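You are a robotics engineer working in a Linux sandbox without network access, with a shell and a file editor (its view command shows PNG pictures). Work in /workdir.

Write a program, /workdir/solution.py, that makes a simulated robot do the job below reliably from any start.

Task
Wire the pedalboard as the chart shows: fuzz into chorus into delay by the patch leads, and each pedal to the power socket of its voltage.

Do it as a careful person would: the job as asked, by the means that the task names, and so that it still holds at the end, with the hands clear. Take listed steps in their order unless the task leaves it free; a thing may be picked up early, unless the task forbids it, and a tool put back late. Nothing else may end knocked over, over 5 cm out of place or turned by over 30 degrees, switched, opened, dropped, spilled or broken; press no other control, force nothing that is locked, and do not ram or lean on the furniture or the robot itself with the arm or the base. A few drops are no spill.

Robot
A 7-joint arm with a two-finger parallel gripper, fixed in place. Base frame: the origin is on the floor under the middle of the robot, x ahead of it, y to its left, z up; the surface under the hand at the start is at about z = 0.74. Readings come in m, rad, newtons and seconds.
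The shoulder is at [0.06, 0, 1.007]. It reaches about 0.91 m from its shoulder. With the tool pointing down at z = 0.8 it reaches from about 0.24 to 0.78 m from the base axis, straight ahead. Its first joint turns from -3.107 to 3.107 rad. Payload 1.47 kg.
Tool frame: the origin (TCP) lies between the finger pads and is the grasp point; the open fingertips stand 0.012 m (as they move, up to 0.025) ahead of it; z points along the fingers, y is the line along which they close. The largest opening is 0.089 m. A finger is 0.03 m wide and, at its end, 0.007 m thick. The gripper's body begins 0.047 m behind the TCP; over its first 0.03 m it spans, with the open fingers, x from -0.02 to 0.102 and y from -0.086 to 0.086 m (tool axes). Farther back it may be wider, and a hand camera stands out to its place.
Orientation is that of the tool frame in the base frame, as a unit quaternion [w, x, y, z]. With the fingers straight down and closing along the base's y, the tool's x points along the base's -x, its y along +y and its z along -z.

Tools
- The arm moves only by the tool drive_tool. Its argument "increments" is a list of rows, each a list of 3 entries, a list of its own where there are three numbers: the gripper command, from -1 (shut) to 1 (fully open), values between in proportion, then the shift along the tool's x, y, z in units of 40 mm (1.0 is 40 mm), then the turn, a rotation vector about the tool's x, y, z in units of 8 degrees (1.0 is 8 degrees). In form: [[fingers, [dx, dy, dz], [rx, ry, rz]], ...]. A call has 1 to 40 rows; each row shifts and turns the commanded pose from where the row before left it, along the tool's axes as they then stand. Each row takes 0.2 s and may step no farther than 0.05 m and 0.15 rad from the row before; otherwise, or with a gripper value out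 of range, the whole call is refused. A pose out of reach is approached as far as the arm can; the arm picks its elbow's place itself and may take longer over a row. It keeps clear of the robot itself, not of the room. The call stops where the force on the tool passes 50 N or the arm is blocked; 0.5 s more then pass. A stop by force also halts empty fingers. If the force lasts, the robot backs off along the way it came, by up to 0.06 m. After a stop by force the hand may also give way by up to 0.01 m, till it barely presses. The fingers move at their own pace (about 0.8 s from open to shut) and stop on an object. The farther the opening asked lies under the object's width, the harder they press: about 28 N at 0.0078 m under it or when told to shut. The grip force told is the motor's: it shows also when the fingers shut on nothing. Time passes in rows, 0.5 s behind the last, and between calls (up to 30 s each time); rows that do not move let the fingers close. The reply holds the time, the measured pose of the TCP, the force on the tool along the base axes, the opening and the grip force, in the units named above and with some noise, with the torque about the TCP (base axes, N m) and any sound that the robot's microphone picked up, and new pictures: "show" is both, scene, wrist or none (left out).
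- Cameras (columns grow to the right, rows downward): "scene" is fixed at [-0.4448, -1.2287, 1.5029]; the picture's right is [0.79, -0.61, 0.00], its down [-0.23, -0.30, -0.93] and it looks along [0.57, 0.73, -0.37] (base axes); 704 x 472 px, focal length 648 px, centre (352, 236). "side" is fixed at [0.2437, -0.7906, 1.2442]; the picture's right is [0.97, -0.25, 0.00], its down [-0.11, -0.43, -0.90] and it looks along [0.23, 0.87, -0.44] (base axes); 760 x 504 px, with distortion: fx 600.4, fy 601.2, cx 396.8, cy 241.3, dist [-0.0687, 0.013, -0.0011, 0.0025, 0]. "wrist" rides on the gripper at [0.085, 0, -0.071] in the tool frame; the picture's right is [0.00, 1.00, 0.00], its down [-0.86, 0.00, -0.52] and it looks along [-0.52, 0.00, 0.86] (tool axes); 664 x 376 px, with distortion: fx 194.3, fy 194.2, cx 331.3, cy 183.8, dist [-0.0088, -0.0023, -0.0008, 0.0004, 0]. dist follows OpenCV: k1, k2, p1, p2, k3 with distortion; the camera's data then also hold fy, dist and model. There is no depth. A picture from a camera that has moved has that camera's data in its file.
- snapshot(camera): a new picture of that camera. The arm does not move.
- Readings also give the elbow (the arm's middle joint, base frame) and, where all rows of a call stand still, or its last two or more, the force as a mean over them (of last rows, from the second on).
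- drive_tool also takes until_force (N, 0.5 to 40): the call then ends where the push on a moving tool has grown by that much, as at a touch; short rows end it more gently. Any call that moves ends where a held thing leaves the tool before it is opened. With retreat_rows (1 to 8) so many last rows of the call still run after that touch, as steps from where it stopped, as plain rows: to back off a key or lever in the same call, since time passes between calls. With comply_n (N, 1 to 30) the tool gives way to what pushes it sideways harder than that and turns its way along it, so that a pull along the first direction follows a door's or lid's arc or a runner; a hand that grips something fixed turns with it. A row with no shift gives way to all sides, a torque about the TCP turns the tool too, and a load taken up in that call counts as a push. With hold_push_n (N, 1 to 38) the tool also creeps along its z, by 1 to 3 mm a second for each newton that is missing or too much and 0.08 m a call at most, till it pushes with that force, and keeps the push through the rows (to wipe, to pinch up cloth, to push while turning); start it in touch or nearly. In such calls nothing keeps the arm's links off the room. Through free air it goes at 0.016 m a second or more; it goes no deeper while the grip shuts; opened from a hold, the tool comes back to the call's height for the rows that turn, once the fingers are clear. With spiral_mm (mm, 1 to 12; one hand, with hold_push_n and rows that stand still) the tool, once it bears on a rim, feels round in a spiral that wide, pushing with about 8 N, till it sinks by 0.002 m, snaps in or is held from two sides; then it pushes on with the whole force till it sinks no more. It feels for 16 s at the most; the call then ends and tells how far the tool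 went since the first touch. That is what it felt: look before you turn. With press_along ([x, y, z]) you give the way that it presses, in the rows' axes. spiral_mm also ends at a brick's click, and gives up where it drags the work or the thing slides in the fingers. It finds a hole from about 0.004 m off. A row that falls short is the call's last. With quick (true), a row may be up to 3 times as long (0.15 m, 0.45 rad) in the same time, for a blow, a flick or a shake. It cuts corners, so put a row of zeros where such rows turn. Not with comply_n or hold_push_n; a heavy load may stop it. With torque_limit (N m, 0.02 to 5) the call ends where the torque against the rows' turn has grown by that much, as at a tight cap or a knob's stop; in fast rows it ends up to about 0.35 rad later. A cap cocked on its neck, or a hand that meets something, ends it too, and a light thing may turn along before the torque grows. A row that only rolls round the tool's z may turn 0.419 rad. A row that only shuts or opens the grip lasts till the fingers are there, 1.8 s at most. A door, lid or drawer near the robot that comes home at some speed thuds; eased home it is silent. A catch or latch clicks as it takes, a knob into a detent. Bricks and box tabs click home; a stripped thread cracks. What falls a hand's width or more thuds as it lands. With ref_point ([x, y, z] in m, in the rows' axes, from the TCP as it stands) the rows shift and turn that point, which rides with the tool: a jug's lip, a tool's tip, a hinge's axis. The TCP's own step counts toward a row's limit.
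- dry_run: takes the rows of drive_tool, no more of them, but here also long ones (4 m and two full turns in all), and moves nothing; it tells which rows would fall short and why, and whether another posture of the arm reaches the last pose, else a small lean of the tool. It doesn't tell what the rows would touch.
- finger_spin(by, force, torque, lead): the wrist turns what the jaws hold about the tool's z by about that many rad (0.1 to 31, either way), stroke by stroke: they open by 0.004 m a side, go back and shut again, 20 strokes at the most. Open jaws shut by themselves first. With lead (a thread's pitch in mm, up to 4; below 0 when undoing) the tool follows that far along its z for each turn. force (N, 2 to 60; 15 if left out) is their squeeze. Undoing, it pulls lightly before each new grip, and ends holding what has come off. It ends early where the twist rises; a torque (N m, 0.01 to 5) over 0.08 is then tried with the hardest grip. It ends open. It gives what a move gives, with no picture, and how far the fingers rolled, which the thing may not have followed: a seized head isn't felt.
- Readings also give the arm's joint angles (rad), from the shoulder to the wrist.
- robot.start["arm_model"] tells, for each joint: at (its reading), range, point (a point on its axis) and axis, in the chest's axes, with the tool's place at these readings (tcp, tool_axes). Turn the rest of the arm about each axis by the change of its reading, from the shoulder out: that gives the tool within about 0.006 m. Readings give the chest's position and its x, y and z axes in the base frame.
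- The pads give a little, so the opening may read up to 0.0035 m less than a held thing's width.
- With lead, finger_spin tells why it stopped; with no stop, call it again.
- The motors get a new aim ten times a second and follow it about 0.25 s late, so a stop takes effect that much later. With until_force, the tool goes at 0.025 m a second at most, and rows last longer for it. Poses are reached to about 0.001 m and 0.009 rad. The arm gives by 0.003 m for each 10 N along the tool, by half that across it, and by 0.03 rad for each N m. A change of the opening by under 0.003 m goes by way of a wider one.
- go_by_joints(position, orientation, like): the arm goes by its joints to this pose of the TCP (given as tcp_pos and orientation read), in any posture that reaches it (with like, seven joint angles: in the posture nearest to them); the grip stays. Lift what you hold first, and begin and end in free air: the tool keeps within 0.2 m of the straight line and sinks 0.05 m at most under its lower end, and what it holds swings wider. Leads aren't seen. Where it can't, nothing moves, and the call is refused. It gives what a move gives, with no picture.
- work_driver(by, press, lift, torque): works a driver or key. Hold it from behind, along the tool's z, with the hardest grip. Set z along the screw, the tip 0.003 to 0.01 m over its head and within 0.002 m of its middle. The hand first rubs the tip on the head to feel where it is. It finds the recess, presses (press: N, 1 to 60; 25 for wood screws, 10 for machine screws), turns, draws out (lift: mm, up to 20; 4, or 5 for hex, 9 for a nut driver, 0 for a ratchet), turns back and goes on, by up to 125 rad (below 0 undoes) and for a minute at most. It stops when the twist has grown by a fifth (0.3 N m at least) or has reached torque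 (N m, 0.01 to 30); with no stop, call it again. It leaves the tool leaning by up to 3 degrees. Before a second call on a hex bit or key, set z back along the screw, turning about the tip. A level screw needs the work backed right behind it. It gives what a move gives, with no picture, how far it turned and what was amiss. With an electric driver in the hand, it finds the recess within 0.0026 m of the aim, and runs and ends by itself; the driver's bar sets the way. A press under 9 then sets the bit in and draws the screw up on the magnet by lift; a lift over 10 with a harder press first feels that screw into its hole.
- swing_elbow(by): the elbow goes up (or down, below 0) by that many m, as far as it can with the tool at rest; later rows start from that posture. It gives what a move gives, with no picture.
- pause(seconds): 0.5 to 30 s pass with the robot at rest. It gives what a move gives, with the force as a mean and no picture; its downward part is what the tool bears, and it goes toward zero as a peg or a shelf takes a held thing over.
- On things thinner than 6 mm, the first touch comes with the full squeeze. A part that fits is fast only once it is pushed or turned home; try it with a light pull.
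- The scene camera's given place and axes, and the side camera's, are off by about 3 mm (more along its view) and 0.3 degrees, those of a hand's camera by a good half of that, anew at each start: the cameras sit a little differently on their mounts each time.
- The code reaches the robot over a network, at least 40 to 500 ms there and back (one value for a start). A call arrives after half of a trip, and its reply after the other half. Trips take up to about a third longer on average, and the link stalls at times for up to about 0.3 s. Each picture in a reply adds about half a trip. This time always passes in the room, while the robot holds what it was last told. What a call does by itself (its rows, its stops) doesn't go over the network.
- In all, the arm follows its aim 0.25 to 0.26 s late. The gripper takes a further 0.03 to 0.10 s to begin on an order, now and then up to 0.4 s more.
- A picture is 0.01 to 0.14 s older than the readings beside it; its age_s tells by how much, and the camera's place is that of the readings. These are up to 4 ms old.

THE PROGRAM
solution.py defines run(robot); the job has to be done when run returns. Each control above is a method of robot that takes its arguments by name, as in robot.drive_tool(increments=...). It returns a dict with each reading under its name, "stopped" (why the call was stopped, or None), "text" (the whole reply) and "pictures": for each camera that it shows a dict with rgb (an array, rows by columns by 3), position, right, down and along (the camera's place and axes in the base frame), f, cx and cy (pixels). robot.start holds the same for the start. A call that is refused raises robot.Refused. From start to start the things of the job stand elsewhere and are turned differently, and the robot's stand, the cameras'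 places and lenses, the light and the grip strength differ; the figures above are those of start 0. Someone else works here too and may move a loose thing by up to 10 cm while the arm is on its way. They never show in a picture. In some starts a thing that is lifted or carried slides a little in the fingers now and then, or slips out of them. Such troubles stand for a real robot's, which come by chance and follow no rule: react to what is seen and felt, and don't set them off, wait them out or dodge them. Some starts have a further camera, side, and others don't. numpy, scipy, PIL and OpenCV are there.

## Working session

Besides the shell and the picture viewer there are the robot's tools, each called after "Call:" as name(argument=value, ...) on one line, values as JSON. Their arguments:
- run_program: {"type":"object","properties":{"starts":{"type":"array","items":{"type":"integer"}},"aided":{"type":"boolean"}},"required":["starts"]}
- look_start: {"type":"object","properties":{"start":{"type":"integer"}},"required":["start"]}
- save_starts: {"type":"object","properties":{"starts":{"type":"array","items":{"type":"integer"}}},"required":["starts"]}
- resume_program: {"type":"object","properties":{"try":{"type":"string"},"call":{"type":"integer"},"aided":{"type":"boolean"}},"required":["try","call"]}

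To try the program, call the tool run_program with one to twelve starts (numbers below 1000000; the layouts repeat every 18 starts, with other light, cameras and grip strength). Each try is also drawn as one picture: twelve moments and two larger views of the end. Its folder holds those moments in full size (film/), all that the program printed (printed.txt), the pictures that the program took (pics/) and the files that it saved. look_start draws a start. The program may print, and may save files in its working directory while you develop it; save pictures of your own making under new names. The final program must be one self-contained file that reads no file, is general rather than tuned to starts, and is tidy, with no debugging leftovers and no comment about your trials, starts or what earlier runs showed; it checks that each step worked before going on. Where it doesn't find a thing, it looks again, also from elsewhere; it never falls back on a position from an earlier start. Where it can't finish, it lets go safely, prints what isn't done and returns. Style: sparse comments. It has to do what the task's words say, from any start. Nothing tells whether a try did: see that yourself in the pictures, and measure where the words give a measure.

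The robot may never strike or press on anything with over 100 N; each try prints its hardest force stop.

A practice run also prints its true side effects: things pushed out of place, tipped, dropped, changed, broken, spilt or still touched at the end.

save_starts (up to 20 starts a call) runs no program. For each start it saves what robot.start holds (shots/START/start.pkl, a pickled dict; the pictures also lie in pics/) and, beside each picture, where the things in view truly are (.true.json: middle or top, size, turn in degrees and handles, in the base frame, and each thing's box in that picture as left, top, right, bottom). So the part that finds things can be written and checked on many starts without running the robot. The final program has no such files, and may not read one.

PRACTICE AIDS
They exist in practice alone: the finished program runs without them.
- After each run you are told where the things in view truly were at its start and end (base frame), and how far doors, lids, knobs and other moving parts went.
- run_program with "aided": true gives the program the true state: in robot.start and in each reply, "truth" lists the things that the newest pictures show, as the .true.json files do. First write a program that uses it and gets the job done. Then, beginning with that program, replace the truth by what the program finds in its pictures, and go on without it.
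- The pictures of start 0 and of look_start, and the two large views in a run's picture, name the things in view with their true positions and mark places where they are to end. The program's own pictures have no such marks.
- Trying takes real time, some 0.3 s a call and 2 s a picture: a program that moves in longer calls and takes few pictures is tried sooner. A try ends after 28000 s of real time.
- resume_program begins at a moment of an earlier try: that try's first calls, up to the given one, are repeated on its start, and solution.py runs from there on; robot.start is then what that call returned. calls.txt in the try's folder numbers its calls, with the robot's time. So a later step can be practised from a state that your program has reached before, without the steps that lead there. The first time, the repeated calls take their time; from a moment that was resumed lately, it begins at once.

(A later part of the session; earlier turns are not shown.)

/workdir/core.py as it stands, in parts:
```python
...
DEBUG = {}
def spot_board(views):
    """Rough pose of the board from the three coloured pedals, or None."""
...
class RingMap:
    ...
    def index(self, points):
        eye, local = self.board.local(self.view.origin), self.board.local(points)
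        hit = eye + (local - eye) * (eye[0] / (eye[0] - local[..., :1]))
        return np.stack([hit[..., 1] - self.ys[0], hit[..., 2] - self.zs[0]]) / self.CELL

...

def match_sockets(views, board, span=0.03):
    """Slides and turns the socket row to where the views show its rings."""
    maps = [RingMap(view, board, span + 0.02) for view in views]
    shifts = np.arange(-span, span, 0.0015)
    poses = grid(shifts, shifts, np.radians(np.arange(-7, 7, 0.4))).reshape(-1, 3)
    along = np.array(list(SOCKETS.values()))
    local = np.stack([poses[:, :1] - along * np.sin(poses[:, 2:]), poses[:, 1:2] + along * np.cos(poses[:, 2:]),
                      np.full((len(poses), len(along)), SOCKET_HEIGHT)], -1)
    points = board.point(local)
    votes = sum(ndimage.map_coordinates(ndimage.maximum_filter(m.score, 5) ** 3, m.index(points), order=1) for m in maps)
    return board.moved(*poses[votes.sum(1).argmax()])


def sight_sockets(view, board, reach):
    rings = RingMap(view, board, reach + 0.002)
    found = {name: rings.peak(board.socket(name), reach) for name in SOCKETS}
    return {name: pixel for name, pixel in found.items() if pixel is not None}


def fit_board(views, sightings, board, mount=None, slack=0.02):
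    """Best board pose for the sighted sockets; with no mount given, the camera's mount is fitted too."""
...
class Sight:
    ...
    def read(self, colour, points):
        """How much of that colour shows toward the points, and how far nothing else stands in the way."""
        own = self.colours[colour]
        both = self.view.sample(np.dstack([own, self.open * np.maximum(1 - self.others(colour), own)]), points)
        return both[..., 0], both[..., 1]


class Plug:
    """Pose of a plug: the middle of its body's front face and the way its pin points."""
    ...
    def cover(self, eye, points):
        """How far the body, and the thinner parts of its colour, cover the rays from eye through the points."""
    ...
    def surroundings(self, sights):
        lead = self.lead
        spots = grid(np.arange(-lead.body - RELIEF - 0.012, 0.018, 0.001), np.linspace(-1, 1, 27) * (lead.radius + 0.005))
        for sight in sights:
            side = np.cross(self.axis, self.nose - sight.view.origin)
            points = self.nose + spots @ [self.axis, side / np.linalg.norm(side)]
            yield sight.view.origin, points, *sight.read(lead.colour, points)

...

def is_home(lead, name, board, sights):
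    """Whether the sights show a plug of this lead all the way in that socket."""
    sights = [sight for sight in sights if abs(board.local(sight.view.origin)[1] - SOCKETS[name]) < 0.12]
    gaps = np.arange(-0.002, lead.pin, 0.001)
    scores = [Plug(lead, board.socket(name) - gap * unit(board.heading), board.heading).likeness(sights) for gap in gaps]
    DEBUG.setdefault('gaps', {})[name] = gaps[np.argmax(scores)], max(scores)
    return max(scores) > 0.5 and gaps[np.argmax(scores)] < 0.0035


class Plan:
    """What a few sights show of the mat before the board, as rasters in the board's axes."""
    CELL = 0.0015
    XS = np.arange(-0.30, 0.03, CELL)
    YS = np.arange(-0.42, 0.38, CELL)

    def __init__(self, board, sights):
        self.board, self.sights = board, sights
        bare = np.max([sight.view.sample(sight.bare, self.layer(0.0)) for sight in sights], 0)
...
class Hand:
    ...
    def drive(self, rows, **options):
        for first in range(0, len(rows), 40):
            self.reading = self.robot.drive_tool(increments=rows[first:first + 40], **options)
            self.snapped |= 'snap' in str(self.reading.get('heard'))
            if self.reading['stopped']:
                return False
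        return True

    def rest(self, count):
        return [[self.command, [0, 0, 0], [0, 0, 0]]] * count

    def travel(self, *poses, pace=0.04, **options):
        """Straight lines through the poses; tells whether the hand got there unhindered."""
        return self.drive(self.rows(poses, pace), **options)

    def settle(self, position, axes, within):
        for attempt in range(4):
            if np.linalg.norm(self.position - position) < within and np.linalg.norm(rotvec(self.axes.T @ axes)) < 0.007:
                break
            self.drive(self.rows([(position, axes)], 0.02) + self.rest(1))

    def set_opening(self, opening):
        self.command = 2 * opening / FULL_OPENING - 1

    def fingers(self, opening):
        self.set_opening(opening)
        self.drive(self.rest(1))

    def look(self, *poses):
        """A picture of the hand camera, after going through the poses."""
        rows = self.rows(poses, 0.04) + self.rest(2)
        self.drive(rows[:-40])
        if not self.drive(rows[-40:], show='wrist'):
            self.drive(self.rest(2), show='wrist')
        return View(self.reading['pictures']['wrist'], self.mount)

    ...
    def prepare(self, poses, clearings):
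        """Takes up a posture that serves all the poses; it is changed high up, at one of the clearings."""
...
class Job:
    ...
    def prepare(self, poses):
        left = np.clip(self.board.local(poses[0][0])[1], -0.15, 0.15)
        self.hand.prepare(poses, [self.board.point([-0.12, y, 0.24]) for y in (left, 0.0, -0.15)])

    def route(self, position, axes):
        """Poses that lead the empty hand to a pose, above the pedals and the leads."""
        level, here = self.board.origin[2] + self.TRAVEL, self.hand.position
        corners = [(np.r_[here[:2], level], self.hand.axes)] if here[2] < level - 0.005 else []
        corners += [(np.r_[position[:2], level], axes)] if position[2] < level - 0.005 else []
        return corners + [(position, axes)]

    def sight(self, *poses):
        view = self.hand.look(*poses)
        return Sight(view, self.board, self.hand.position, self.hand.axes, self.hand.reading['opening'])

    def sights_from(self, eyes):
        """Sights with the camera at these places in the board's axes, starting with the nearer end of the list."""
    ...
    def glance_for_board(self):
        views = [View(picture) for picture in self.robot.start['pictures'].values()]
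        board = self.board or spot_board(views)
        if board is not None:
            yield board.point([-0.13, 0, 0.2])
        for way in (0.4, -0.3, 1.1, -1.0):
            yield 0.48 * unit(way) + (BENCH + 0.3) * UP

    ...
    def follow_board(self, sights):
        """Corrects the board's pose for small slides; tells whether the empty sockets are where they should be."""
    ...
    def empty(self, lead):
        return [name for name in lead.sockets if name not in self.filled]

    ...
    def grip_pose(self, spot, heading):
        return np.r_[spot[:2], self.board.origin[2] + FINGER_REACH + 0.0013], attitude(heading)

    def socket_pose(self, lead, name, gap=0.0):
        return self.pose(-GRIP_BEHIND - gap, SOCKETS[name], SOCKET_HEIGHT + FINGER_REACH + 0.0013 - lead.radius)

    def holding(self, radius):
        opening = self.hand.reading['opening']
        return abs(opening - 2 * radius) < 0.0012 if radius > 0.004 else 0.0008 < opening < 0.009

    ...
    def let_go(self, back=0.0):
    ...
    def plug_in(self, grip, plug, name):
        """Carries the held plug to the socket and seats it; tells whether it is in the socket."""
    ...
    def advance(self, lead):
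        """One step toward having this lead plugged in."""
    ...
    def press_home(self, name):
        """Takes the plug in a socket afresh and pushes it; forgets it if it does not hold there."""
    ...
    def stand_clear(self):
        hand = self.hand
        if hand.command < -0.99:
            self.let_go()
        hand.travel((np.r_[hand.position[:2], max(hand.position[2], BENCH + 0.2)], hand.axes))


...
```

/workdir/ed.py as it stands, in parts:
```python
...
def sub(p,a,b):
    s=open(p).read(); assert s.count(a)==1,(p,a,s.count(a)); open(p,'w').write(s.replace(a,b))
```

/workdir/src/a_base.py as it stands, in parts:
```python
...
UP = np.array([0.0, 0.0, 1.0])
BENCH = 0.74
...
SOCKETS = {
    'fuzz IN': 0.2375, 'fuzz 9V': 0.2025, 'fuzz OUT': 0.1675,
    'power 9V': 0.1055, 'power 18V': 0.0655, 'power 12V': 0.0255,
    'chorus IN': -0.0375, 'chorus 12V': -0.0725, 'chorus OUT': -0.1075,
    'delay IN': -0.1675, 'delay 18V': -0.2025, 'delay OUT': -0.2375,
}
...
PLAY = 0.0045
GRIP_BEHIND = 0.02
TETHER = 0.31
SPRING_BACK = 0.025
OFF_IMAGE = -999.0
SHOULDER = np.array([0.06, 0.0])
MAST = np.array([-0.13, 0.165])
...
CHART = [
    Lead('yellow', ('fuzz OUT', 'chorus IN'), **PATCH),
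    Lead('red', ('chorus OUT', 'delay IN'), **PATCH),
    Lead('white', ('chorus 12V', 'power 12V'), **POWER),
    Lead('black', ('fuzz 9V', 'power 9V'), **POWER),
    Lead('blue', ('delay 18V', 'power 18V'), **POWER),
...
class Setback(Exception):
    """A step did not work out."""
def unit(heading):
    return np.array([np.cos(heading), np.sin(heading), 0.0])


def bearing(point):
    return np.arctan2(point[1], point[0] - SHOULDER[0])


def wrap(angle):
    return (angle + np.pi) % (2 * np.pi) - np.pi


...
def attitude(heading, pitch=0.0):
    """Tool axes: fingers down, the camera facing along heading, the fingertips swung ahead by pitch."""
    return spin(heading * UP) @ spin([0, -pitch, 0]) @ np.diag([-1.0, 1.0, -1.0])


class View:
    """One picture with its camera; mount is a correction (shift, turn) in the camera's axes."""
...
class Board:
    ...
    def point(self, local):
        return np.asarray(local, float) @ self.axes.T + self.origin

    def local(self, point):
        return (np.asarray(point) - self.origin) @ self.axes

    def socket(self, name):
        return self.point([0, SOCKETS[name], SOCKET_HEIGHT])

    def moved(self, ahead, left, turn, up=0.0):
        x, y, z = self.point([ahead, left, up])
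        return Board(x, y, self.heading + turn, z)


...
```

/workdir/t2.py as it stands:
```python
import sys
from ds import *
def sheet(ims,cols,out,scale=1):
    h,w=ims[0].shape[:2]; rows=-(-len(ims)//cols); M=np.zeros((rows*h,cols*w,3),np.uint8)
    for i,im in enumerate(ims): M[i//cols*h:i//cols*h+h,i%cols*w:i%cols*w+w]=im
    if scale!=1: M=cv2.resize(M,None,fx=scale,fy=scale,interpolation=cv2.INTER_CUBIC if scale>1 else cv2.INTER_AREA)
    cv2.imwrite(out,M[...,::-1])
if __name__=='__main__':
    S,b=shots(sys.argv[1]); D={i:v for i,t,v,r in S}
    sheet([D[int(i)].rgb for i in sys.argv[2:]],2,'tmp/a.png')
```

```bash
cd /workdir; cat src/e_job.py
```

```text
class Job:
    TRAVEL = 0.11

    def __init__(self, robot):
        self.robot, self.hand = robot, Hand(robot)
        self.board = None
        self.filled = {}
        self.places = {}
        self.doubtful = set()
        self.tried = []

    def pose(self, x, y, z, turn=0.0, pitch=0.0):
        return self.board.point([x, y, z]), attitude(self.board.heading + turn, pitch)

    def prepare(self, poses):
        left = np.clip(self.board.local(poses[0][0])[1], -0.15, 0.15)
        self.hand.prepare(poses, [self.board.point([-0.12, y, 0.24]) for y in (left, 0.0, -0.15)])

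    def route(self, position, axes):
        """Poses that lead the empty hand to a pose, above the pedals and the leads."""
        level, here = self.board.origin[2] + self.TRAVEL, self.hand.position
        corners = [(np.r_[here[:2], level], self.hand.axes)] if here[2] < level - 0.005 else []
        corners += [(np.r_[position[:2], level], axes)] if position[2] < level - 0.005 else []
        return corners + [(position, axes)]

    def sight(self, *poses):
        view = self.hand.look(*poses)
        return Sight(view, self.board, self.hand.position, self.hand.axes, self.hand.reading['opening'])

    def sights_from(self, eyes):
        """Sights with the camera at these places in the board's axes, starting with the nearer end of the list."""
        poses = []
        for x, y, z in eyes:
            eye = self.board.point([min(x, -0.045), y, z])
            tcp = eye + 0.085 * unit(bearing(eye)) - 0.071 * UP
            tcp[:2] = SHOULDER + unit(bearing(tcp))[:2] * np.clip(np.linalg.norm(tcp[:2] - SHOULDER), 0.27, 0.68)
            poses.append((tcp, attitude(bearing(tcp))))
        if np.linalg.norm(poses[-1][0] - self.hand.position) < np.linalg.norm(poses[0][0] - self.hand.position):
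            poses.reverse()
        self.prepare(poses)
        self.hand.set_opening(0.02)
        return [self.sight(*self.route(*pose)) for pose in poses]

    # Finding the board

    def glance_for_board(self):
        views = [View(picture) for picture in self.robot.start['pictures'].values()]
        board = self.board or spot_board(views)
        if board is not None:
            yield board.point([-0.13, 0, 0.2])
        for way in (0.4, -0.3, 1.1, -1.0):
            yield 0.48 * unit(way) + (BENCH + 0.3) * UP

    def survey(self):
        """Finds the board, then measures it and the camera's mount on the rings of the sockets."""
        hand, known = self.hand, self.board
        for position in self.glance_for_board():
            pose = position, attitude(bearing(position), 0.1)
            hand.prepare([pose], [np.r_[position[:2], BENCH + 0.26]])
            raised = np.r_[hand.position[:2], max(hand.position[2], position[2] - 0.08)]
            board = spot_board([hand.look((raised, hand.axes), pose)])
            if board is None:
                continue
            self.board = board
            far = [(-0.12, 0.15, 0.11, 0, 0.3), (-0.12, -0.1, 0.11, -0.1, 0.3)]
            near = [(-0.05, -0.17, 0.085, -0.1, 0), (-0.06, -0.05, 0.085, -0.7, 0), (-0.08, 0.05, 0.1, -0.6, 0.4),
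                    (-0.06, 0.05, 0.085, 0.25, 0), (-0.05, 0.2, 0.085, 0, 0)]
            self.prepare([self.pose(*station) for station in far + near])
            views = [hand.look(self.pose(*station)) for station in far]
            self.board = match_sockets(views, self.board)
            if sum(len(sight_sockets(view, self.board, 0.005)) for view in views) < (12 - len(self.filled)) / 2:
                continue
            views += [hand.look(self.pose(*station)) for station in near]
            for reach in (0.005, 0.003, 0.002):
                sightings = [sight_sockets(View(view.picture, hand.mount), self.board, reach) for view in views]
                self.board, hand.mount, misses = fit_board(views, sightings, self.board)
            if np.sum(misses < 0.6) >= 2 * (12 - len(self.filled)):
                return
        self.board = known
        if known is None:
            raise Setback('the pedalboard is not to be found')

    def follow_board(self, sights):
        """Corrects the board's pose for small slides; tells whether the empty sockets are where they should be."""
        sightings, expected = [], 0
        for sight in sights:
            free = sight.clear * (1 - np.max([sight.colours[c] for c in ('yellow', 'white')], 0))
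            names = [name for name in SOCKETS if name not in self.filled
                     and abs(self.board.local(sight.view.origin)[1] - SOCKETS[name]) < 0.13
                     and sight.view.sample(cv2.erode(free, np.ones((7, 7))), self.board.socket(name)[None])[0] > 0.5]
            found = sight_sockets(sight.view, self.board, 0.004)
            sightings.append({name: found[name] for name in names if name in found})
            expected += len(names)
        count = sum(map(len, sightings))
        DEBUG['follow'] = (count, expected)
        if count < (expected - 2) / 3:
            return False
        if count:
            self.board = fit_board([sight.view for sight in sights], sightings, self.board, self.hand.mount, 0.0004)[0]
        return True

    # Finding the plugs

    def empty(self, lead):
        return [name for name in lead.sockets if name not in self.filled]

    def sweep(self, x, z):
        plan = Plan(self.board, self.sights_from([(x, y, z) for y in (-0.24, -0.08, 0.08, 0.24)]))
        for lead in filter(self.empty, CHART):
            for plug in plan.plugs(lead)[:1]:
                self.places[lead] = plug.middle
        return plan

    def close_look(self, place):
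        x, y, _ = self.board.local(place)
        eyes = [(max(x - back, -0.26), y + aside, 0.195)
                for back, aside in ((0.2, -0.06), (0.095, -0.085), (0.035, 0), (0.095, 0.085), (0.2, 0.06))]
        sights = self.sights_from(eyes)
        if not self.follow_board(sights[1:-1]):
            self.survey()
            sights = self.sights_from(eyes)
        return Plan(self.board, sights)

    def locate(self, lead):
        """A close plan of the loose plugs of a lead, and those plugs; if they are hidden, one of where they last were."""
        sweeps = [(-0.2, 0.24), (-0.1, 0.2), (-0.27, 0.22)]
        last = self.places.get(lead, self.board.socket(self.empty(lead)[0]))
        for attempt in range(7):
            if lead in self.places:
                plan = self.close_look(self.places[lead])
                plugs = plan.plugs(lead)[:len(self.empty(lead))]
                place = self.places.pop(lead)
                near = [plug for plug in plugs if np.linalg.norm(plug.middle - place) < 0.07]
                if plugs:
                    self.places[lead] = np.mean([plug.middle for plug in near or plugs[:1]], 0)
                if near:
                    return plan, plugs
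            elif sweeps:
                self.sweep(*sweeps.pop(0))
        self.places[lead] = last
        return self.close_look(last - 0.04 * unit(self.board.heading)), []

    # Handling

    def grip_pose(self, spot, heading):
        return np.r_[spot[:2], self.board.origin[2] + FINGER_REACH + 0.0013], attitude(heading)

    def socket_pose(self, lead, name, gap=0.0):
        return self.pose(-GRIP_BEHIND - gap, SOCKETS[name], SOCKET_HEIGHT + FINGER_REACH + 0.0013 - lead.radius)

    def holding(self, radius):
        opening = self.hand.reading['opening']
        return abs(opening - 2 * radius) < 0.0012 if radius > 0.004 else 0.0008 < opening < 0.009

    def options(self, clutter, plugs):
        """Grips with their costs and the socket to go to; no socket where the plug has to be laid out afresh first."""
        lead, board = clutter.lead, self.board
        if not plugs:
            yield from ((grip.cost, grip, None) for grip in clutter.blind_grips(self.places[lead]))
            return
        free = sorted(self.empty(lead), key=SOCKETS.get)
        plugs = sorted(plugs, key=lambda plug: board.local(plug.middle)[1])
        if len(plugs) < len(free):
            free.sort(key=lambda name: np.linalg.norm(board.socket(name) - plugs[0].middle))
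        for plug, name in zip(plugs, free):
            ready = (abs(plug.nose[2] - board.origin[2] - lead.radius) < 0.003 and abs(plug.rise) < 0.12
                     and any(self.hand.arm.postures([self.grip_pose(plug.middle, plug.heading), self.socket_pose(lead, name)])))
            covers = sum(ramp(abs(board.local(other.middle)[1] - SOCKETS[name]), 0.09, 0.02) for other in plugs if other is not plug)
            for grip in clutter.grips(plug):
                if ready and grip.behind < GRIP_BEHIND + 0.005 and np.cos(plug.heading - board.heading) > 0:
                    yield grip.cost + 0.35 * covers, grip, name
                else:
                    yield grip.cost + 0.2 * grip.on_body, grip, None

    def choose(self, clutter, plugs):
        """The most promising grip within reach, with the heading of the hand and the socket to go to."""
        def cost(option):
            return option[0] + 0.4 * sum(np.linalg.norm((option[1].spot - spot)[:2]) < 0.012 for spot in self.tried)

        options = sorted(self.options(clutter, plugs), key=cost)
        DEBUG['options'] = options
        for _, grip, name in options:
            heading = grip.heading + np.pi * (np.cos(grip.heading - self.board.heading) < -0.1)
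            if any(self.hand.arm.postures([self.grip_pose(grip.spot, heading)])):
                self.tried.append(grip.spot)
                return grip, heading, name
        raise Setback('there is nowhere to take hold of it')

    def take(self, plan, grip, heading):
        """Shuts the fingers on the grip; gives the plug's pose as last seen."""
        hand, plug, bench = self.hand, grip.plug, self.board.origin[2]
        position, axes = self.grip_pose(grip.spot, heading)
        hand.set_opening(2 * (grip.radius + PLAY))
        sight = self.sight(*self.route(position + 0.06 * UP + 0.008 * unit(heading), axes))
        if grip.on_body:
            again = plug.fitted([sight], bench)
            DEBUG['again'] = again, again.likeness([sight])
            if again.likeness([sight]) < 0.4 or np.linalg.norm((again.nose - plug.nose)[:2]) > 0.005:
                raise Setback('the plug is not where it was')
            plug = plug.fitted(plan.sights + [sight], bench)
            position, axes = self.grip_pose(grip.spot + plug.middle - grip.plug.middle, heading + plug.heading - grip.plug.heading)
        if hand.travel((position + 0.04 * UP, axes), (position + 0.017 * UP, axes), pace=0.005, until_force=4):
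            hand.settle(position + 0.017 * UP, axes, 0.001)
            hand.travel((position - 0.0006 * UP * (not grip.on_body), axes), pace=0.003, until_force=4)
        if hand.position[2] - position[2] > 0.006:
            raise Setback('the fingers do not get down to it')
        hand.fingers(0)
        if not self.holding(grip.radius):
            raise Setback('the fingers did not shut on it alone')
        return plug

    def let_go(self, back=0.0):
        hand = self.hand
        hand.fingers(max(hand.reading['opening'], 0.004) + 0.008)
        position = hand.position + back * hand.axes[:, 0]
        clear = np.r_[position[:2], max(position[2], self.board.origin[2] + 0.085)]
        for attempt in range(3):
            if hand.travel((position, hand.axes), (clear, hand.axes), pace=0.005, until_force=5):
                break
            hand.fingers(min(hand.reading['opening'] + 0.008, 0.04))
            position, clear = hand.position + 0.01 * hand.axes[:, 0], clear + 0.015 * hand.axes[:, 0]

    def carry(self, grip, *poses):
        arrived = self.hand.travel(*poses, pace=0.005 if grip.on_body else 0.003, until_force=5)
        if not self.holding(grip.radius):
            self.places[grip.plug.lead] = np.r_[self.hand.position[:2], grip.spot[2]]
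            raise Setback('it slipped from the fingers')
        return arrived

    def lay_out(self, clutter, grip, heading):
        """Takes the held lead to where its plug lies in the clear, and lets go."""
        hand, lead = self.hand, grip.plug.lead
        natural = wrap(bearing(grip.spot) - grip.plug.heading)
        turns = [turn for turn in (0.0, natural / 3, natural * 2 / 3, natural) if turn == 0
                 or np.cos(heading + turn - self.board.heading) > 0 and (grip.on_body or abs(turn) < 0.6 and grip.behind < 0.1)]
        anchor = next((self.board.socket(name) for name in lead.sockets if name in self.filled), None)
        spot, turn = clutter.resting_place(grip, turns, anchor)
        DEBUG['rest'] = spot, turn
        position, axes = self.grip_pose(spot, heading + turn)
        level = position[2] + (0.055 if grip.on_body else 0.006)
        self.carry(grip, (np.r_[hand.position[:2], max(level, hand.position[2])], hand.axes), (np.r_[position[:2], level], axes))
        hand.travel((np.r_[hand.position[:2], position[2] + 0.001], hand.axes), pace=0.005, until_force=4)
        self.places[lead] = np.r_[hand.position[:2], grip.spot[2]] + spin(turn * UP) @ (grip.plug.middle - grip.spot)
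        self.let_go()

    def seat(self, lead, name, tip):
        """Pushes the held plug till it snaps in: feels for the hole if the pin misses it, rocks the plug if it jams."""
        hand, board = self.hand, self.board
        way = unit(board.heading)

        def offset():
            return (hand.position + hand.axes @ tip - board.socket(name)) @ board.axes

        def push(axes):
            hand.travel((hand.position + (lead.pin + 0.009 - offset()[0]) * way, axes), pace=0.0015, until_force=14)
            DEBUG['seat'].append(('push', offset(), np.arcsin(-axes[2, 0])))

        DEBUG['seat'] = []
        hand.snapped = False
        push(attitude(board.heading))
        if not hand.snapped and offset()[0] < 0.0035:
            hand.drive(hand.rest(10), hold_push_n=13, spiral_mm=5, press_along=(hand.axes.T @ way).tolist())
            DEBUG['seat'].append(('spiral', offset(), np.arcsin(-hand.axes[2, 0])))
        for pitch in np.array([0.07, 0.14, -0.06, -0.13]) * (1 if offset()[2] > -0.001 else -1):
            if hand.snapped or offset()[0] < 0.003:
                break
            axes = attitude(board.heading, pitch)
            pivot = hand.position + hand.axes @ tip - way * min(offset()[0], lead.pin) / 2
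            hand.travel((pivot + axes @ hand.axes.T @ (hand.position - pivot), axes), pace=0.002)
            push(axes)
        return hand.snapped

    def withdraw(self, lead):
        """Draws the held plug back from the sockets; tells whether it came."""
        hand = self.hand
        short = self.board.local(hand.position)[0] + GRIP_BEHIND + lead.pin + 0.018
        return short < 0 or hand.travel((hand.position - short * unit(self.board.heading), hand.axes), pace=0.002, until_force=9)

    def plug_in(self, grip, plug, name):
        """Carries the held plug to the socket and seats it; tells whether it is in the socket."""
        hand, lead, board = self.hand, plug.lead, self.board
        ahead = -hand.axes[:, 0] * [1, 1, 0]
        reach = (plug.nose - hand.position) @ ahead + lead.pin
        tip = hand.axes.T @ (reach * ahead + (board.origin[2] + lead.radius - hand.position[2]) * UP)
        tip = DEBUG.get('spoil', lambda tip: tip)(tip)
        DEBUG['tip'] = tip
        aside = np.copysign(0.04, board.local(hand.position)[1] - SOCKETS[name])
        raised = np.r_[hand.position[:2], board.origin[2] + 0.085]
        if not self.carry(grip, (raised, hand.axes), self.pose(-reach - 0.035, SOCKETS[name] + aside, 0.085)):
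            return False
        if not self.follow_board([self.sight()]):
            return False
        way, axes = unit(self.board.heading), attitude(self.board.heading)
        mouth = self.board.socket(name) - axes @ tip
        if not self.carry(grip, (mouth - 0.014 * way + 0.026 * UP, axes), (mouth - 0.01 * way, axes)):
            return False
        hand.settle(mouth - 0.006 * way, axes, 0.0008)
        if not self.seat(lead, name, tip):
            if self.withdraw(lead):
                return False
            self.doubtful.add(name)
        return True

    def advance(self, lead):
        """One step toward having this lead plugged in."""
        plan, plugs = self.locate(lead)
        clutter = Clutter(plan, lead, self.filled)
        grip, heading, name = self.choose(clutter, plugs)
        self.prepare([self.grip_pose(grip.spot, heading)] + ([self.socket_pose(lead, name)] if name else []))
        try:
            plug = self.take(plan, grip, heading)
            firm = self.hand.position[2] - self.board.origin[2] - FINGER_REACH < lead.radius - 0.003
            if name and firm and self.plug_in(grip, plug, name):
                self.filled[name] = lead
                self.tried.clear()
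                self.places[lead] = next((other.middle for other in plugs if other is not grip.plug), self.places[lead])
                self.let_go(0.006)
            else:
                self.lay_out(clutter, grip, heading)
        except Setback:
            self.let_go()
            raise

    # Checking

    def press_home(self, name):
        """Takes the plug in a socket afresh and pushes it; forgets it if it does not hold there."""
        hand, lead = self.hand, self.filled[name]
        position, axes = self.socket_pose(lead, name, 0.006)
        self.prepare([(position, axes)])
        hand.set_opening(2 * (lead.radius + PLAY))
        hand.travel(*self.route(position + 0.03 * UP, axes))
        hand.settle(position + 0.03 * UP, axes, 0.001)
        if hand.travel((position - 0.002 * UP, axes), pace=0.004, until_force=4):
            hand.fingers(0)
            if self.holding(lead.radius):
                hand.travel((hand.position + (lead.pin + 0.006) * unit(self.board.heading), axes), pace=0.0015, until_force=14)
                held = not hand.travel((hand.position - 0.012 * unit(self.board.heading), axes), pace=0.001, until_force=4)
            else:
                held = False
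            self.doubtful.discard(name)
            if not held:
                self.places[lead] = self.board.point([-0.05, SOCKETS[name], lead.radius])
                del self.filled[name]
        self.let_go(0.004)

    def inspect(self):
        """The filled sockets in which the pictures do not show the right plug pushed home."""
        sights = self.sights_from([(-0.06, y, 0.18) for y in np.linspace(-0.24, 0.24, 6)])
        self.follow_board(sights)
        DEBUG['sights'] = sights
        return {name for name, lead in self.filled.items() if not is_home(lead, name, self.board, sights)}

    def wire(self, lead):
        for attempt in range(24):
            if not self.empty(lead):
                break
            try:
                self.advance(lead)
                for name in list(self.doubtful):
                    self.press_home(name)
            except (Setback, self.robot.Refused) as setback:
                print(f'{lead.colour} lead: {setback}')

    def work(self):
        self.survey()
        for turn in range(3):
            for lead in CHART:
                self.wire(lead)
            self.doubtful |= self.inspect()
            for name in sorted(self.doubtful, key=SOCKETS.get):
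                self.press_home(name)
            if not any(map(self.empty, CHART)):
                break

    def stand_clear(self):
        hand = self.hand
        if hand.command < -0.99:
            self.let_go()
        hand.travel((np.r_[hand.position[:2], max(hand.position[2], BENCH + 0.2)], hand.axes))


def run(robot):
    job = Job(robot)
    try:
        job.work()
    except (Setback, robot.Refused) as setback:
        print(f'Giving up: {setback}')
    job.stand_clear()
    for lead in CHART:
        for name in lead.sockets:
            if name not in job.filled or name in job.doubtful:
                print(f'Not done: the {lead.colour} lead is not known to be home in {name}')
```

```bash
cd /workdir; cat dev3.py dev4.py t20.py ed.py build.sh solution.py ds.py
```

```text
import pickle, time, traceback, functools, sys
import core
from core import *
from dev1 import Rec, axis_of
FRONT={'patch':0.006,'power':0.0135}
def truth(job,colour,n=1):
    out=[]
    for tag,r in reversed(job.robot.log):
        if r.get('pictures') and 'truth' in r:
            out+=[(np.array(t['centre'])+axis_of(t)*FRONT[t['name'].split()[1]],axis_of(t)) for t in r['truth'] if t['name'].startswith(colour) and 'plug' in t['name']]
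            n-=1
            if n==0: break
    return out
def mm(x): return np.round(np.asarray(x)*1000,1).tolist()
def loc(job,p): return np.round(job.board.local(p)*1000).astype(int).tolist()
def P(job,*a): print('%5.0f'%job.hand.reading['time'],*a)
def hook(name,after=None,before=None):
    f=getattr(Job,name)
    @functools.wraps(f)
    def g(job,*a,**k):
        old=job.robot.tag; job.robot.tag=name if name not in('sight','carry') else old
        if before: before(job,*a)
        try: out=f(job,*a,**k)
        finally: job.robot.tag=old
        if after: after(job,out,*a)
        return out
    setattr(Job,name,g)
def note(j,**k): j.robot.log.append(('note',dict(k,board=(*j.board.origin,j.board.heading),mount=j.hand.mount,filled={a:v.colour for a,v in j.filled.items()})))
def a_survey(j,o): P(j,'survey',j.board.origin.round(4),round(np.degrees(j.board.heading),2),mm(j.hand.mount))
def b_follow(j,s): j._b=j.board
def a_follow(j,o,s):
    d=j._b.local(j.board.origin); t=np.degrees(j.board.heading-j._b.heading)
    if not o or np.linalg.norm(d)>0.001 or abs(t)>0.25: P(j,'  follow',o,DEBUG['follow'],mm(d[:2]),round(t,2))
def a_locate(j,o,lead):
    T=truth(j,lead.colour,5)
    P(j,lead.colour,'; '.join('%s %d like %.2f err %s'%(loc(j,p.nose),np.degrees(wrap(p.heading-j.board.heading)),p.like,round(min([np.linalg.norm(p.nose-t[0]) for t in T]+[9])*1000,1) if T else '') for p in o[1]) or 'HIDDEN')
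def a_choose(j,o,c,plugs):
    g,heading,name=o; best={}
    for cost,gr,n in DEBUG['options']:
        k=(plugs.index(gr.plug) if plugs else 0,'B' if gr.on_body else 'c'); best[k]=min(best.get(k,99),cost)
    P(j,'  ->',name or 'SHIFT',loc(j,g.spot)[:2],'at %d'%(g.behind*1000),'%.2f'%g.cost,' '.join('%d%s:%.1f'%(*k,v) for k,v in sorted(best.items())))
    note(j,kind='choose',colour=c.lead.colour,spot=g.spot,heading=heading)
def a_take(j,o,plan,g,h): j._took='open %.1f z %.1f'%(j.hand.reading['opening']*1000,(j.hand.position[2]-j.board.origin[2]-FINGER_REACH)*1000)
def a_sight(j,o,*a):
    h=j.hand
    if j.robot.tag=='plug_in':
        T=truth(j,j._lead.colour)
        note(j,kind='held',tip=DEBUG['tip'],colour=j._lead.colour)
        if T:
            n,ax=min(T,key=lambda t:np.linalg.norm(t[0]-h.position)); d=h.axes.T@(n+ax*j._lead.pin-h.position)-DEBUG['tip']; ax=h.axes.T@ax
            if np.abs(d).max()>0.002 or abs(ax[2])>0.05: P(j,'  IN-HAND off',mm(d),'axis',ax[1:].round(2).tolist())
def b_plug(j,grip,plug,name): j._lead=plug.lead
def a_seat(j,o,lead,name,tip): P(j,'  seat',o,j._took,'|',' '.join('%s(%.0f,%.0f,%.0f)%s'%(k[0],*(d*1000),'@%.2f'%p if abs(p)>0.02 else '') for k,d,p in DEBUG['seat']))
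def a_carry(j,o,*a):
    if not o: P(j,'  carry stopped',j.hand.reading['stopped'][11:50],loc(j,j.hand.position))
def a_lay(j,o,*a): P(j,'  laid',j._took,loc(j,DEBUG['rest'][0])[:2],round(np.degrees(DEBUG['rest'][1])))
def a_withdraw(j,o,*a): P(j,'  withdraw',o)
def a_press(j,o,name): P(j,'  PRESS',name,name in j.filled,name in j.doubtful)
def a_inspect(j,o):
    note(j,kind='inspect'); P(j,'inspect',sorted(o),' '.join('%.0f/%.2f'%(g*1000,s) for g,s in DEBUG.get('gaps',{}).values()))
def a_sweep(j,o,*a): P(j,'  sweep',{l.colour:loc(j,p)[:2] for l,p in j.places.items() if j.empty(l)})
hook('survey',a_survey); hook('follow_board',a_follow,b_follow); hook('locate',a_locate); hook('choose',a_choose); hook('take',a_take); hook('sight',a_sight)
hook('plug_in',None,b_plug); hook('seat',a_seat); hook('carry',a_carry); hook('lay_out',a_lay); hook('let_go'); hook('inspect',a_inspect)
hook('withdraw',a_withdraw); hook('press_home',a_press); hook('sweep',a_sweep)
jobs=[]
_init=Job.__init__
def init(j,robot): _init(j,robot); jobs.append(j)
Job.__init__=init
def run(robot):
    robot=Rec(robot)
    try: core.run(robot)
    except Exception: traceback.print_exc(file=sys.stdout)
    finally:
        j=jobs[-1]
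        pickle.dump(dict(log=robot.log,board=(*j.board.origin,j.board.heading),mount=j.hand.mount),open('log.pkl','wb'))
def quiet(run):
    def g(robot):
        import contextlib
        with open('notes.txt','w',buffering=1) as f, contextlib.redirect_stdout(f): run(robot)
    return g
import dev3, random
from dev3 import *
rng=random.Random()
_take,_pose=Job.take,Job.grip_pose
def take(j,plan,grip,heading):
    tilt=rng.choice([0,0.1,-0.1,0.16,-0.16,0.16]) if grip.behind<0.025 else 0
    lever=rng.choice([0.0,0.01,0.02+grip.plug.lead.pin]); ax=rng.choice([0,0,0.003,-0.003])
    DEBUG['spoil']=lambda tip: tip+[ax,0,-lever*tilt]
    j.grip_pose=lambda spot,h:(_pose(j,spot,h)[0]+0.019*(-np.sin(tilt))*unit(h),attitude(h,tilt))
    try: return _take(j,plan,grip,heading)
    finally: del j.grip_pose
Job.take=take
def run(robot):
    rng.seed(int(robot.start['pictures']['wrist']['rgb'].sum())); dev3.run(robot)
from t19 import *
def measure(lead,name,board,sights,mode):
    sights=[s for s in sights if abs(board.local(s.view.origin)[1]-SOCKETS[name])<0.12]
    def plug(gap): return Plug(lead,board.socket(name)-gap*unit(board.heading),board.heading)
    patches=list(plug(0.0).surroundings(sights))
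    gaps=np.arange(-0.004,0.013,0.001); E=[]
    for g in gaps:
        E.append(sum((((np.maximum(*plug(g).cover(eye,pts))-own)**2)*known).sum() for eye,pts,own,known in patches))
    cov=[(np.maximum(*plug(0.0).cover(eye,pts))*known,own) for eye,pts,own,known in patches]
    n=sum(c.sum() for c,o in cov)
    return gaps[np.argmin(E)],sum((c*o).sum() for c,o in cov)/max(n,30),n
def old(p):
    log,b,m=load(p); prev=[q for t,q in log if t=='inspect' and q.get('pictures')][-6:]
    return b,[sight(View(q['pictures']['wrist'],m),b,q) for q in prev],prev
for p in ['011_start6','011_start9','011_start10','011_start11','009_start0','009_start2','009_start15','010_start1','010_start3','010_start4','010_start5']:
    b,S,R=next(inspects(p)) if p[:3]=='011' else old(p)
    out=[]
    for lead in CHART:
        T=[t for r in R for t in true_plugs(r,lead.colour)]
        for n in lead.sockets:
            d=min((b.local(t[0])-b.local(b.socket(n)) for t in T),key=np.linalg.norm)*1000
            g,pr,cnt=measure(lead,n,b,S,0)
            out.append('%s%2.0f/%.2f'%('' if np.linalg.norm(d)<2.5 else '[%.0f]'%np.linalg.norm(d),g*1000,pr))
    print(p[2:],' | '.join(out))
A,B,C,D,J=['/workdir/src/%s.py'%n for n in ('a_base','b_board','c_leads','d_hand','e_job')]
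def sub(p,a,b):
    s=open(p).read(); assert s.count(a)==1,(p,a,s.count(a)); open(p,'w').write(s.replace(a,b))
#!/bin/bash
# dev build: parts + debugging hooks
cd /workdir; ( cat src/a_base.py; echo "DEBUG = {}"; echo; echo; cat src/[b-y]_*.py ) > core.py
import sys; sys.path.insert(0,'/workdir')
import dev3, dev4
run=dev3.quiet(dev4.run)
import pickle
from core import *
from dev1 import axis_of
def load(p):
    d=pickle.load(open(f'/workdir/runs/{p}/log.pkl','rb'))
    x,y,z,h=d['board']; b=Board(x,y,h,z)
    return d['log'],b,d['mount']
RUNS=['007_start0','008_start2','008_start8','008_start15']
def shots(p):
    log,b,m=load(p)
    return [(i,tag,View(r['pictures']['wrist'],m),r) for i,(tag,r) in enumerate(log) if r.get('pictures') and 'wrist' in r['pictures']],b
def pose_of(r):
    w,x,y,z=r['orientation']; return np.array(r['tcp_pos']),Rotation.from_quat([x,y,z,w]).as_matrix()
def sight(v,b,r): return Sight(v,b,*pose_of(r),r['opening'])
FRONT={'patch':0.006,'power':0.0135}
def true_plugs(r,colour):
    return [(np.array(t['centre'])+axis_of(t)*FRONT[t['name'].split()[1]],axis_of(t)) for t in r['truth'] if t['name'].startswith(colour) and 'plug' in t['name']]
```

```bash
cd /workdir; cp -r src src_v2; cat > /tmp/e1.py <<'EOF'
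import sys; sys.path.insert(0,'/workdir')
from ed import *
import re
def between(p,a,b,new):
    s=open(p).read(); i=s.index(a); j=s.index(b,i+1) if b else len(s); open(p,'w').write(s[:i]+new+s[j:])

sub(A,"SPRING_BACK = 0.025\n","SPRING_BACK = 0.025\nWELL_IN = 0.014\n")
sub(A,'''def wrap(angle):''','''def within_reach(point):
    distance = np.clip(np.linalg.norm(point[:2] - SHOULDER), 0.27, 0.68)
    return np.r_[SHOULDER + distance * unit(bearing(point))[:2], point[2]]


def wrap(angle):''')

# sockets: only the empty ones
sub(B,'''def match_sockets(views, board, span=0.03):
    """Slides and turns the socket row to where the views show its rings."""''','''def match_sockets(views, board, names, span=0.03):
    """Slides and turns the socket row to where the views show the rings of these sockets."""''')
sub(B,"along = np.array(list(SOCKETS.values()))","along = np.array([SOCKETS[name] for name in names])")
sub(B,"def sight_sockets(view, board, reach):","def sight_sockets(view, board, names, reach):")
sub(B,"reach) for name in SOCKETS}","reach) for name in names}")

between(C,"def is_home(","class Plan:",'''def is_home(lead, name, board, sights):
    """Whether the sights show a plug of this lead all the way in that socket."""
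    def outlines(gap):
        plug = Plug(lead, board.socket(name) - gap * unit(board.heading), board.heading)
        return np.array([np.maximum(*plug.cover(*ray)) for ray in zip(eyes, points)])

    near = sorted(sights, key=lambda sight: abs(board.local(sight.view.origin)[1] - SOCKETS[name]))[:3]
    near = near[:1] + [sight for sight in near[1:] if abs(board.local(sight.view.origin)[1] - SOCKETS[name]) < 0.12]
    eyes, points, own, known = map(np.array, zip(*Plug(lead, board.socket(name), board.heading).surroundings(near)))
    gap = min(np.arange(-0.004, 0.0125, 0.001), key=lambda gap: np.sum(known * (outlines(gap) - own) ** 2))
    seen = known * outlines(0)
    DEBUG.setdefault('gaps', {})[name] = gap, np.sum(seen * own) / max(seen.sum(), 30)
    return gap < 0.0035 and np.sum(seen * own) > 0.55 * max(seen.sum(), 30)


''')

sub(J,'''        self.doubtful = set()
        self.tried = []
''','''        self.doubtful = {}
        self.tested = set()
        self.tried = []
        self.shaken = False
''')
sub(J,'''            tcp = eye + 0.085 * unit(bearing(eye)) - 0.071 * UP
            tcp[:2] = SHOULDER + unit(bearing(tcp))[:2] * np.clip(np.linalg.norm(tcp[:2] - SHOULDER), 0.27, 0.68)
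''','''            tcp = within_reach(eye + 0.085 * unit(bearing(eye)) - 0.071 * UP)
''')
between(J,"    def glance_for_board(self):","    def follow_board(",'''    def open_sockets(self):
        return [name for name in SOCKETS if name not in self.filled]

    def glance(self, place):
        """Rough pose of the board as seen from high up at that place, or None."""
        hand, position = self.hand, within_reach(place)
        pose = position, attitude(bearing(position), 0.45)
        hand.prepare([pose], [np.r_[position[:2], BENCH + 0.26]])
        hand.set_opening(0.02)
        raised = np.r_[hand.position[:2], max(hand.position[2], position[2] - 0.08)]
        return spot_board([hand.look((raised, hand.axes), pose)])

    def measure_board(self, mount):
        """Fits the board to the rings of its open sockets, and the camera's mount if none is given; tells whether they fit."""
        hand, names = self.hand, self.open_sockets()
        stations = [(-0.12, 0.15, 0.11, 0, 0.3), (-0.12, -0.1, 0.11, -0.1, 0.3),
                    (-0.05, -0.17, 0.085, -0.1, 0), (-0.06, -0.05, 0.085, -0.7, 0), (-0.08, 0.05, 0.1, -0.6, 0.4),
                    (-0.06, 0.05, 0.085, 0.25, 0), (-0.05, 0.2, 0.085, 0, 0)]

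        def poses():
            return [(within_reach(position), axes) for position, axes in (self.pose(*station) for station in stations)]

        self.prepare(poses())
        hand.set_opening(0.02)
        views = [hand.look(pose) for pose in poses()[:2]]
        self.board = match_sockets(views, self.board, names)
        if sum(len(sight_sockets(view, self.board, names, 0.005)) for view in views) < len(names) / 2:
            return False
        views += [hand.look(pose) for pose in poses()[2:]]
        fitted = hand.mount
        for reach in (0.005, 0.003, 0.002):
            sightings = [sight_sockets(View(view.picture, fitted), self.board, names, reach) for view in views]
            if not any(sightings):
                return False
            self.board, fitted, misses = fit_board(views, sightings, self.board, mount)
        DEBUG['measure'] = np.sum(misses < 0.6), len(misses), len(names)
        if np.sum(misses < 0.6) < 1.5 * len(names):
            return False
        hand.mount = fitted
        return True

    def survey(self):
        """Finds the board and measures where it stands."""
        known, self.shaken = self.board, False
        guess = known or spot_board([View(picture) for picture in self.robot.start['pictures'].values()])
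        for way in (0.0, 0.4, -0.3, 1.1, -1.0):
            try:
                guess = guess or self.glance(0.45 * unit(way) + (BENCH + 0.3) * UP)
                self.board = guess and self.glance(guess.point([-0.08, 0, 0.24]))
                if self.board and known:
                    self.board.origin[2] = known.origin[2]
                if self.board and self.measure_board(known and self.hand.mount):
                    return
            except Setback as setback:
                print(f'Looking for the board: {setback}')
            guess = None
        self.board = known
        if known is None:
            raise Setback('the pedalboard is not to be found')

''')
sub(J,'''            names = [name for name in SOCKETS if name not in self.filled
                     and abs(''','''            names = [name for name in self.open_sockets()
                     if abs(''')
sub(J,'''            found = sight_sockets(sight.view, self.board, 0.004)
            sightings.append({name: found[name] for name in names if name in found})
''','''            sightings.append(sight_sockets(sight.view, self.board, names, 0.004))
''')
sub(J,"yield grip.cost + 0.2 * grip.on_body, grip, None","yield grip.cost + 0.45 * grip.on_body, grip, None")
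sub(J,"position + 0.06 * UP + 0.008","position + 0.07 * UP + 0.008")

between(J,"    def seat(self","    def plug_in(",'''    def push(self, distance, axes, force):
        """Moves the hand slowly toward the sockets, or back, till it meets that force; tells whether it got all the way."""
        hand = self.hand
        return hand.travel((hand.position + distance * unit(self.board.heading), axes),
                           pace=max(0.0006, abs(distance) / 39), until_force=force)

    def seat(self, lead, name, tip):
        """Pushes the held plug in, feeling for the hole if it misses and rocking if it jams; gives the depth reached."""
        hand, board = self.hand, self.board
        way = unit(board.heading)

        def offset():
            return (hand.position + hand.axes @ tip - board.socket(name)) @ board.axes

        def push(axes, force):
            self.push(lead.pin + 0.009 - offset()[0], axes, force)
            DEBUG['seat'].append(('push', offset(), np.arcsin(-axes[2, 0])))

        DEBUG['seat'] = []
        hand.snapped = False
        push(attitude(board.heading), 6)
        if not hand.snapped and offset()[0] < 0.0035:
            hand.drive(hand.rest(10), hold_push_n=9, spiral_mm=5, press_along=(hand.axes.T @ way).tolist())
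            DEBUG['seat'].append(('spiral', offset(), np.arcsin(-hand.axes[2, 0])))
        if not hand.snapped and offset()[0] > 0.002:
            push(attitude(board.heading), 15)
        self.shaken = not hand.snapped
        for pitch in np.array([0.07, 0.14, -0.06, -0.13]) * (1 if offset()[2] > -0.001 else -1):
            if hand.snapped or not 0.003 < offset()[0] < WELL_IN:
                break
            axes = attitude(board.heading, pitch)
            pivot = hand.position + hand.axes @ tip - way * min(offset()[0], lead.pin) / 2
            hand.travel((pivot + axes @ hand.axes.T @ (hand.position - pivot), axes), pace=0.002)
            push(axes, 15)
        return offset()[0]

    def withdraw(self, lead):
        """Draws the held plug gently back from the sockets; tells whether it came."""
        hand = self.hand
        if not self.push(-0.006, hand.axes, 6):
            return False
        short = self.board.local(hand.position)[0] + GRIP_BEHIND + lead.pin + 0.018
        return short < 0 or self.push(-short, hand.axes, 6)

''')
sub(J,'''        if not self.seat(lead, name, tip):
            if self.withdraw(lead):
                return False
            self.doubtful.add(name)
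        return True
''','''        depth = self.seat(lead, name, tip)
        if not hand.snapped:
            if not WELL_IN < depth < lead.pin and self.withdraw(lead):
                return False
            self.doubtful[name] = max(lead.pin - depth, 0.002)
        return True
''')
between(J,"    def press_home(self","    def stand_clear(",'''    def press_home(self, name):
        """Takes the plug in a socket afresh and pushes it; one that neither snaps in nor bears a light pull is put down."""
        hand, lead = self.hand, self.filled[name]
        gap = self.doubtful[name]
        position, axes = self.socket_pose(lead, name, gap + 0.003)
        self.prepare([(position, axes)])
        hand.set_opening(2 * (lead.radius + PLAY))
        hand.travel(*self.route(position + 0.04 * UP, axes))
        hand.settle(position + 0.04 * UP, axes, 0.001)
        if not hand.travel((position - 0.002 * UP, axes), pace=0.003, until_force=4):
            self.let_go()
            self.shaken, self.doubtful[name] = True, (gap + 0.005) % 0.02
            raise Setback('the fingers do not get down to the plug in the socket')
        hand.fingers(0)
        hand.snapped = False
        held = self.holding(lead.radius)
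        if held:
            self.push(gap + 0.009, axes, 15)
            held = hand.snapped or not self.withdraw(lead)
            if not held:
                hand.travel(self.grip_pose(self.board.point([-0.09, SOCKETS[name], 0]), self.board.heading), pace=0.003, until_force=4)
        self.let_go(0.004)
        del self.doubtful[name]
        if held:
            self.tested.add(name)
        else:
            self.places[lead] = self.board.point([-0.07, SOCKETS[name], lead.radius])
            del self.filled[name]

    def inspect(self):
        """Casts doubt on the filled sockets in which the pictures do not show the right plug pushed home."""
        sights = self.sights_of_board([(-0.06, y, 0.18) for y in np.linspace(-0.24, 0.24, 6)])
        DEBUG['sights'] = sights
        for name, lead in self.filled.items():
            if name not in self.tested and not is_home(lead, name, self.board, sights):
                self.doubtful[name] = lead.pin / 3

    def wire(self, lead):
        for attempt in range(24):
            try:
                if self.shaken:
                    self.survey()
                doubts = [name for name in lead.sockets if name in self.doubtful]
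                if doubts:
                    self.press_home(doubts[0])
                elif self.empty(lead):
                    self.advance(lead)
                else:
                    break
            except (Setback, self.robot.Refused) as setback:
                print(f'{lead.colour} lead: {setback}')

    def work(self):
        self.survey()
        for turn in range(3):
            for lead in CHART:
                self.wire(lead)
            self.inspect()
            if not self.doubtful and not any(map(self.empty, CHART)):
                break

''')
sub(J,'''        sights = self.sights_from(eyes)
        if not self.follow_board(sights[1:-1]):
            self.survey()
            sights = self.sights_from(eyes)
        return Plan(self.board, sights)
''','''        sights = self.sights_of_board(eyes)
        return Plan(self.board, sights)
''')
sub(J,'''    # Finding the plugs
''','''    def sights_of_board(self, eyes):
        """Sights from these places, with the board found afresh if they show that it has moved."""
        sights = self.sights_from(eyes)
        if self.follow_board([sight for sight in sights if self.board.local(sight.view.origin)[0] > -0.2]):
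            return sights
        self.survey()
        return self.sights_from(eyes)

    # Finding the plugs
''')
EOF
python3 /tmp/e1.py; ./build.sh; python3 -c "import core"; cat t19.py; grep -n "follow" runs/011_start*/notes.txt | head -30
```

```text
from ds import *
from t2 import sheet
def inspects(p):
    log,b,m=load(p)
    for i,(t,r) in enumerate(log):
        if t=='note' and r['kind']=='inspect':
            x,y,z,h=r['board']; bb=Board(x,y,h,z)
            prev=[q for tt,q in log[max(0,i-14):i] if tt=='inspect' and q.get('pictures')][-6:]
            yield bb,[sight(View(q['pictures']['wrist'],r['mount']),bb,q) for q in prev],prev
if __name__=='__main__':
    ims=[]
    for p in ('011_start10','011_start9'):
        b,S,R=next(inspects(p))
        for s in S[1::2]:
            im=cv2.resize(s.view.rgb,None,fx=2,fy=2,interpolation=cv2.INTER_CUBIC)
            im=(im*(0.55+0.45*cv2.resize(s.open,None,fx=2,fy=2))[...,None]).astype(np.uint8)
            for lead in CHART:
                for n in lead.sockets:
                    for d in (0,lead.body):
                        u=s.view.project(b.socket(n)-d*unit(b.heading))*2+.5; cv2.circle(im,tuple(int(v) for v in u),2,(255,0,255),-1)
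            ims.append(im[40:400,330:1000])
    sheet(ims,2,'tmp/a.png',1.15)
runs/011_start10/notes.txt:9:  149   follow True (1, 3) [1.2, 0.6] -0.0
runs/011_start11/notes.txt:60:  890   follow False (0, 5) [0.0, 0.0] 0.0
runs/011_start13/notes.txt:99: 1340   follow True (1, 1) [2.4, 0.0] -0.01
runs/011_start13/notes.txt:110: 1474   follow False (0, 4) [0.0, 0.0] 0.0
runs/011_start9/notes.txt:18:  266   follow True (6, 6) [1.1, 0.3] -0.12
runs/011_start9/notes.txt:35:  551   follow True (4, 4) [0.8, -0.7] 0.02
```

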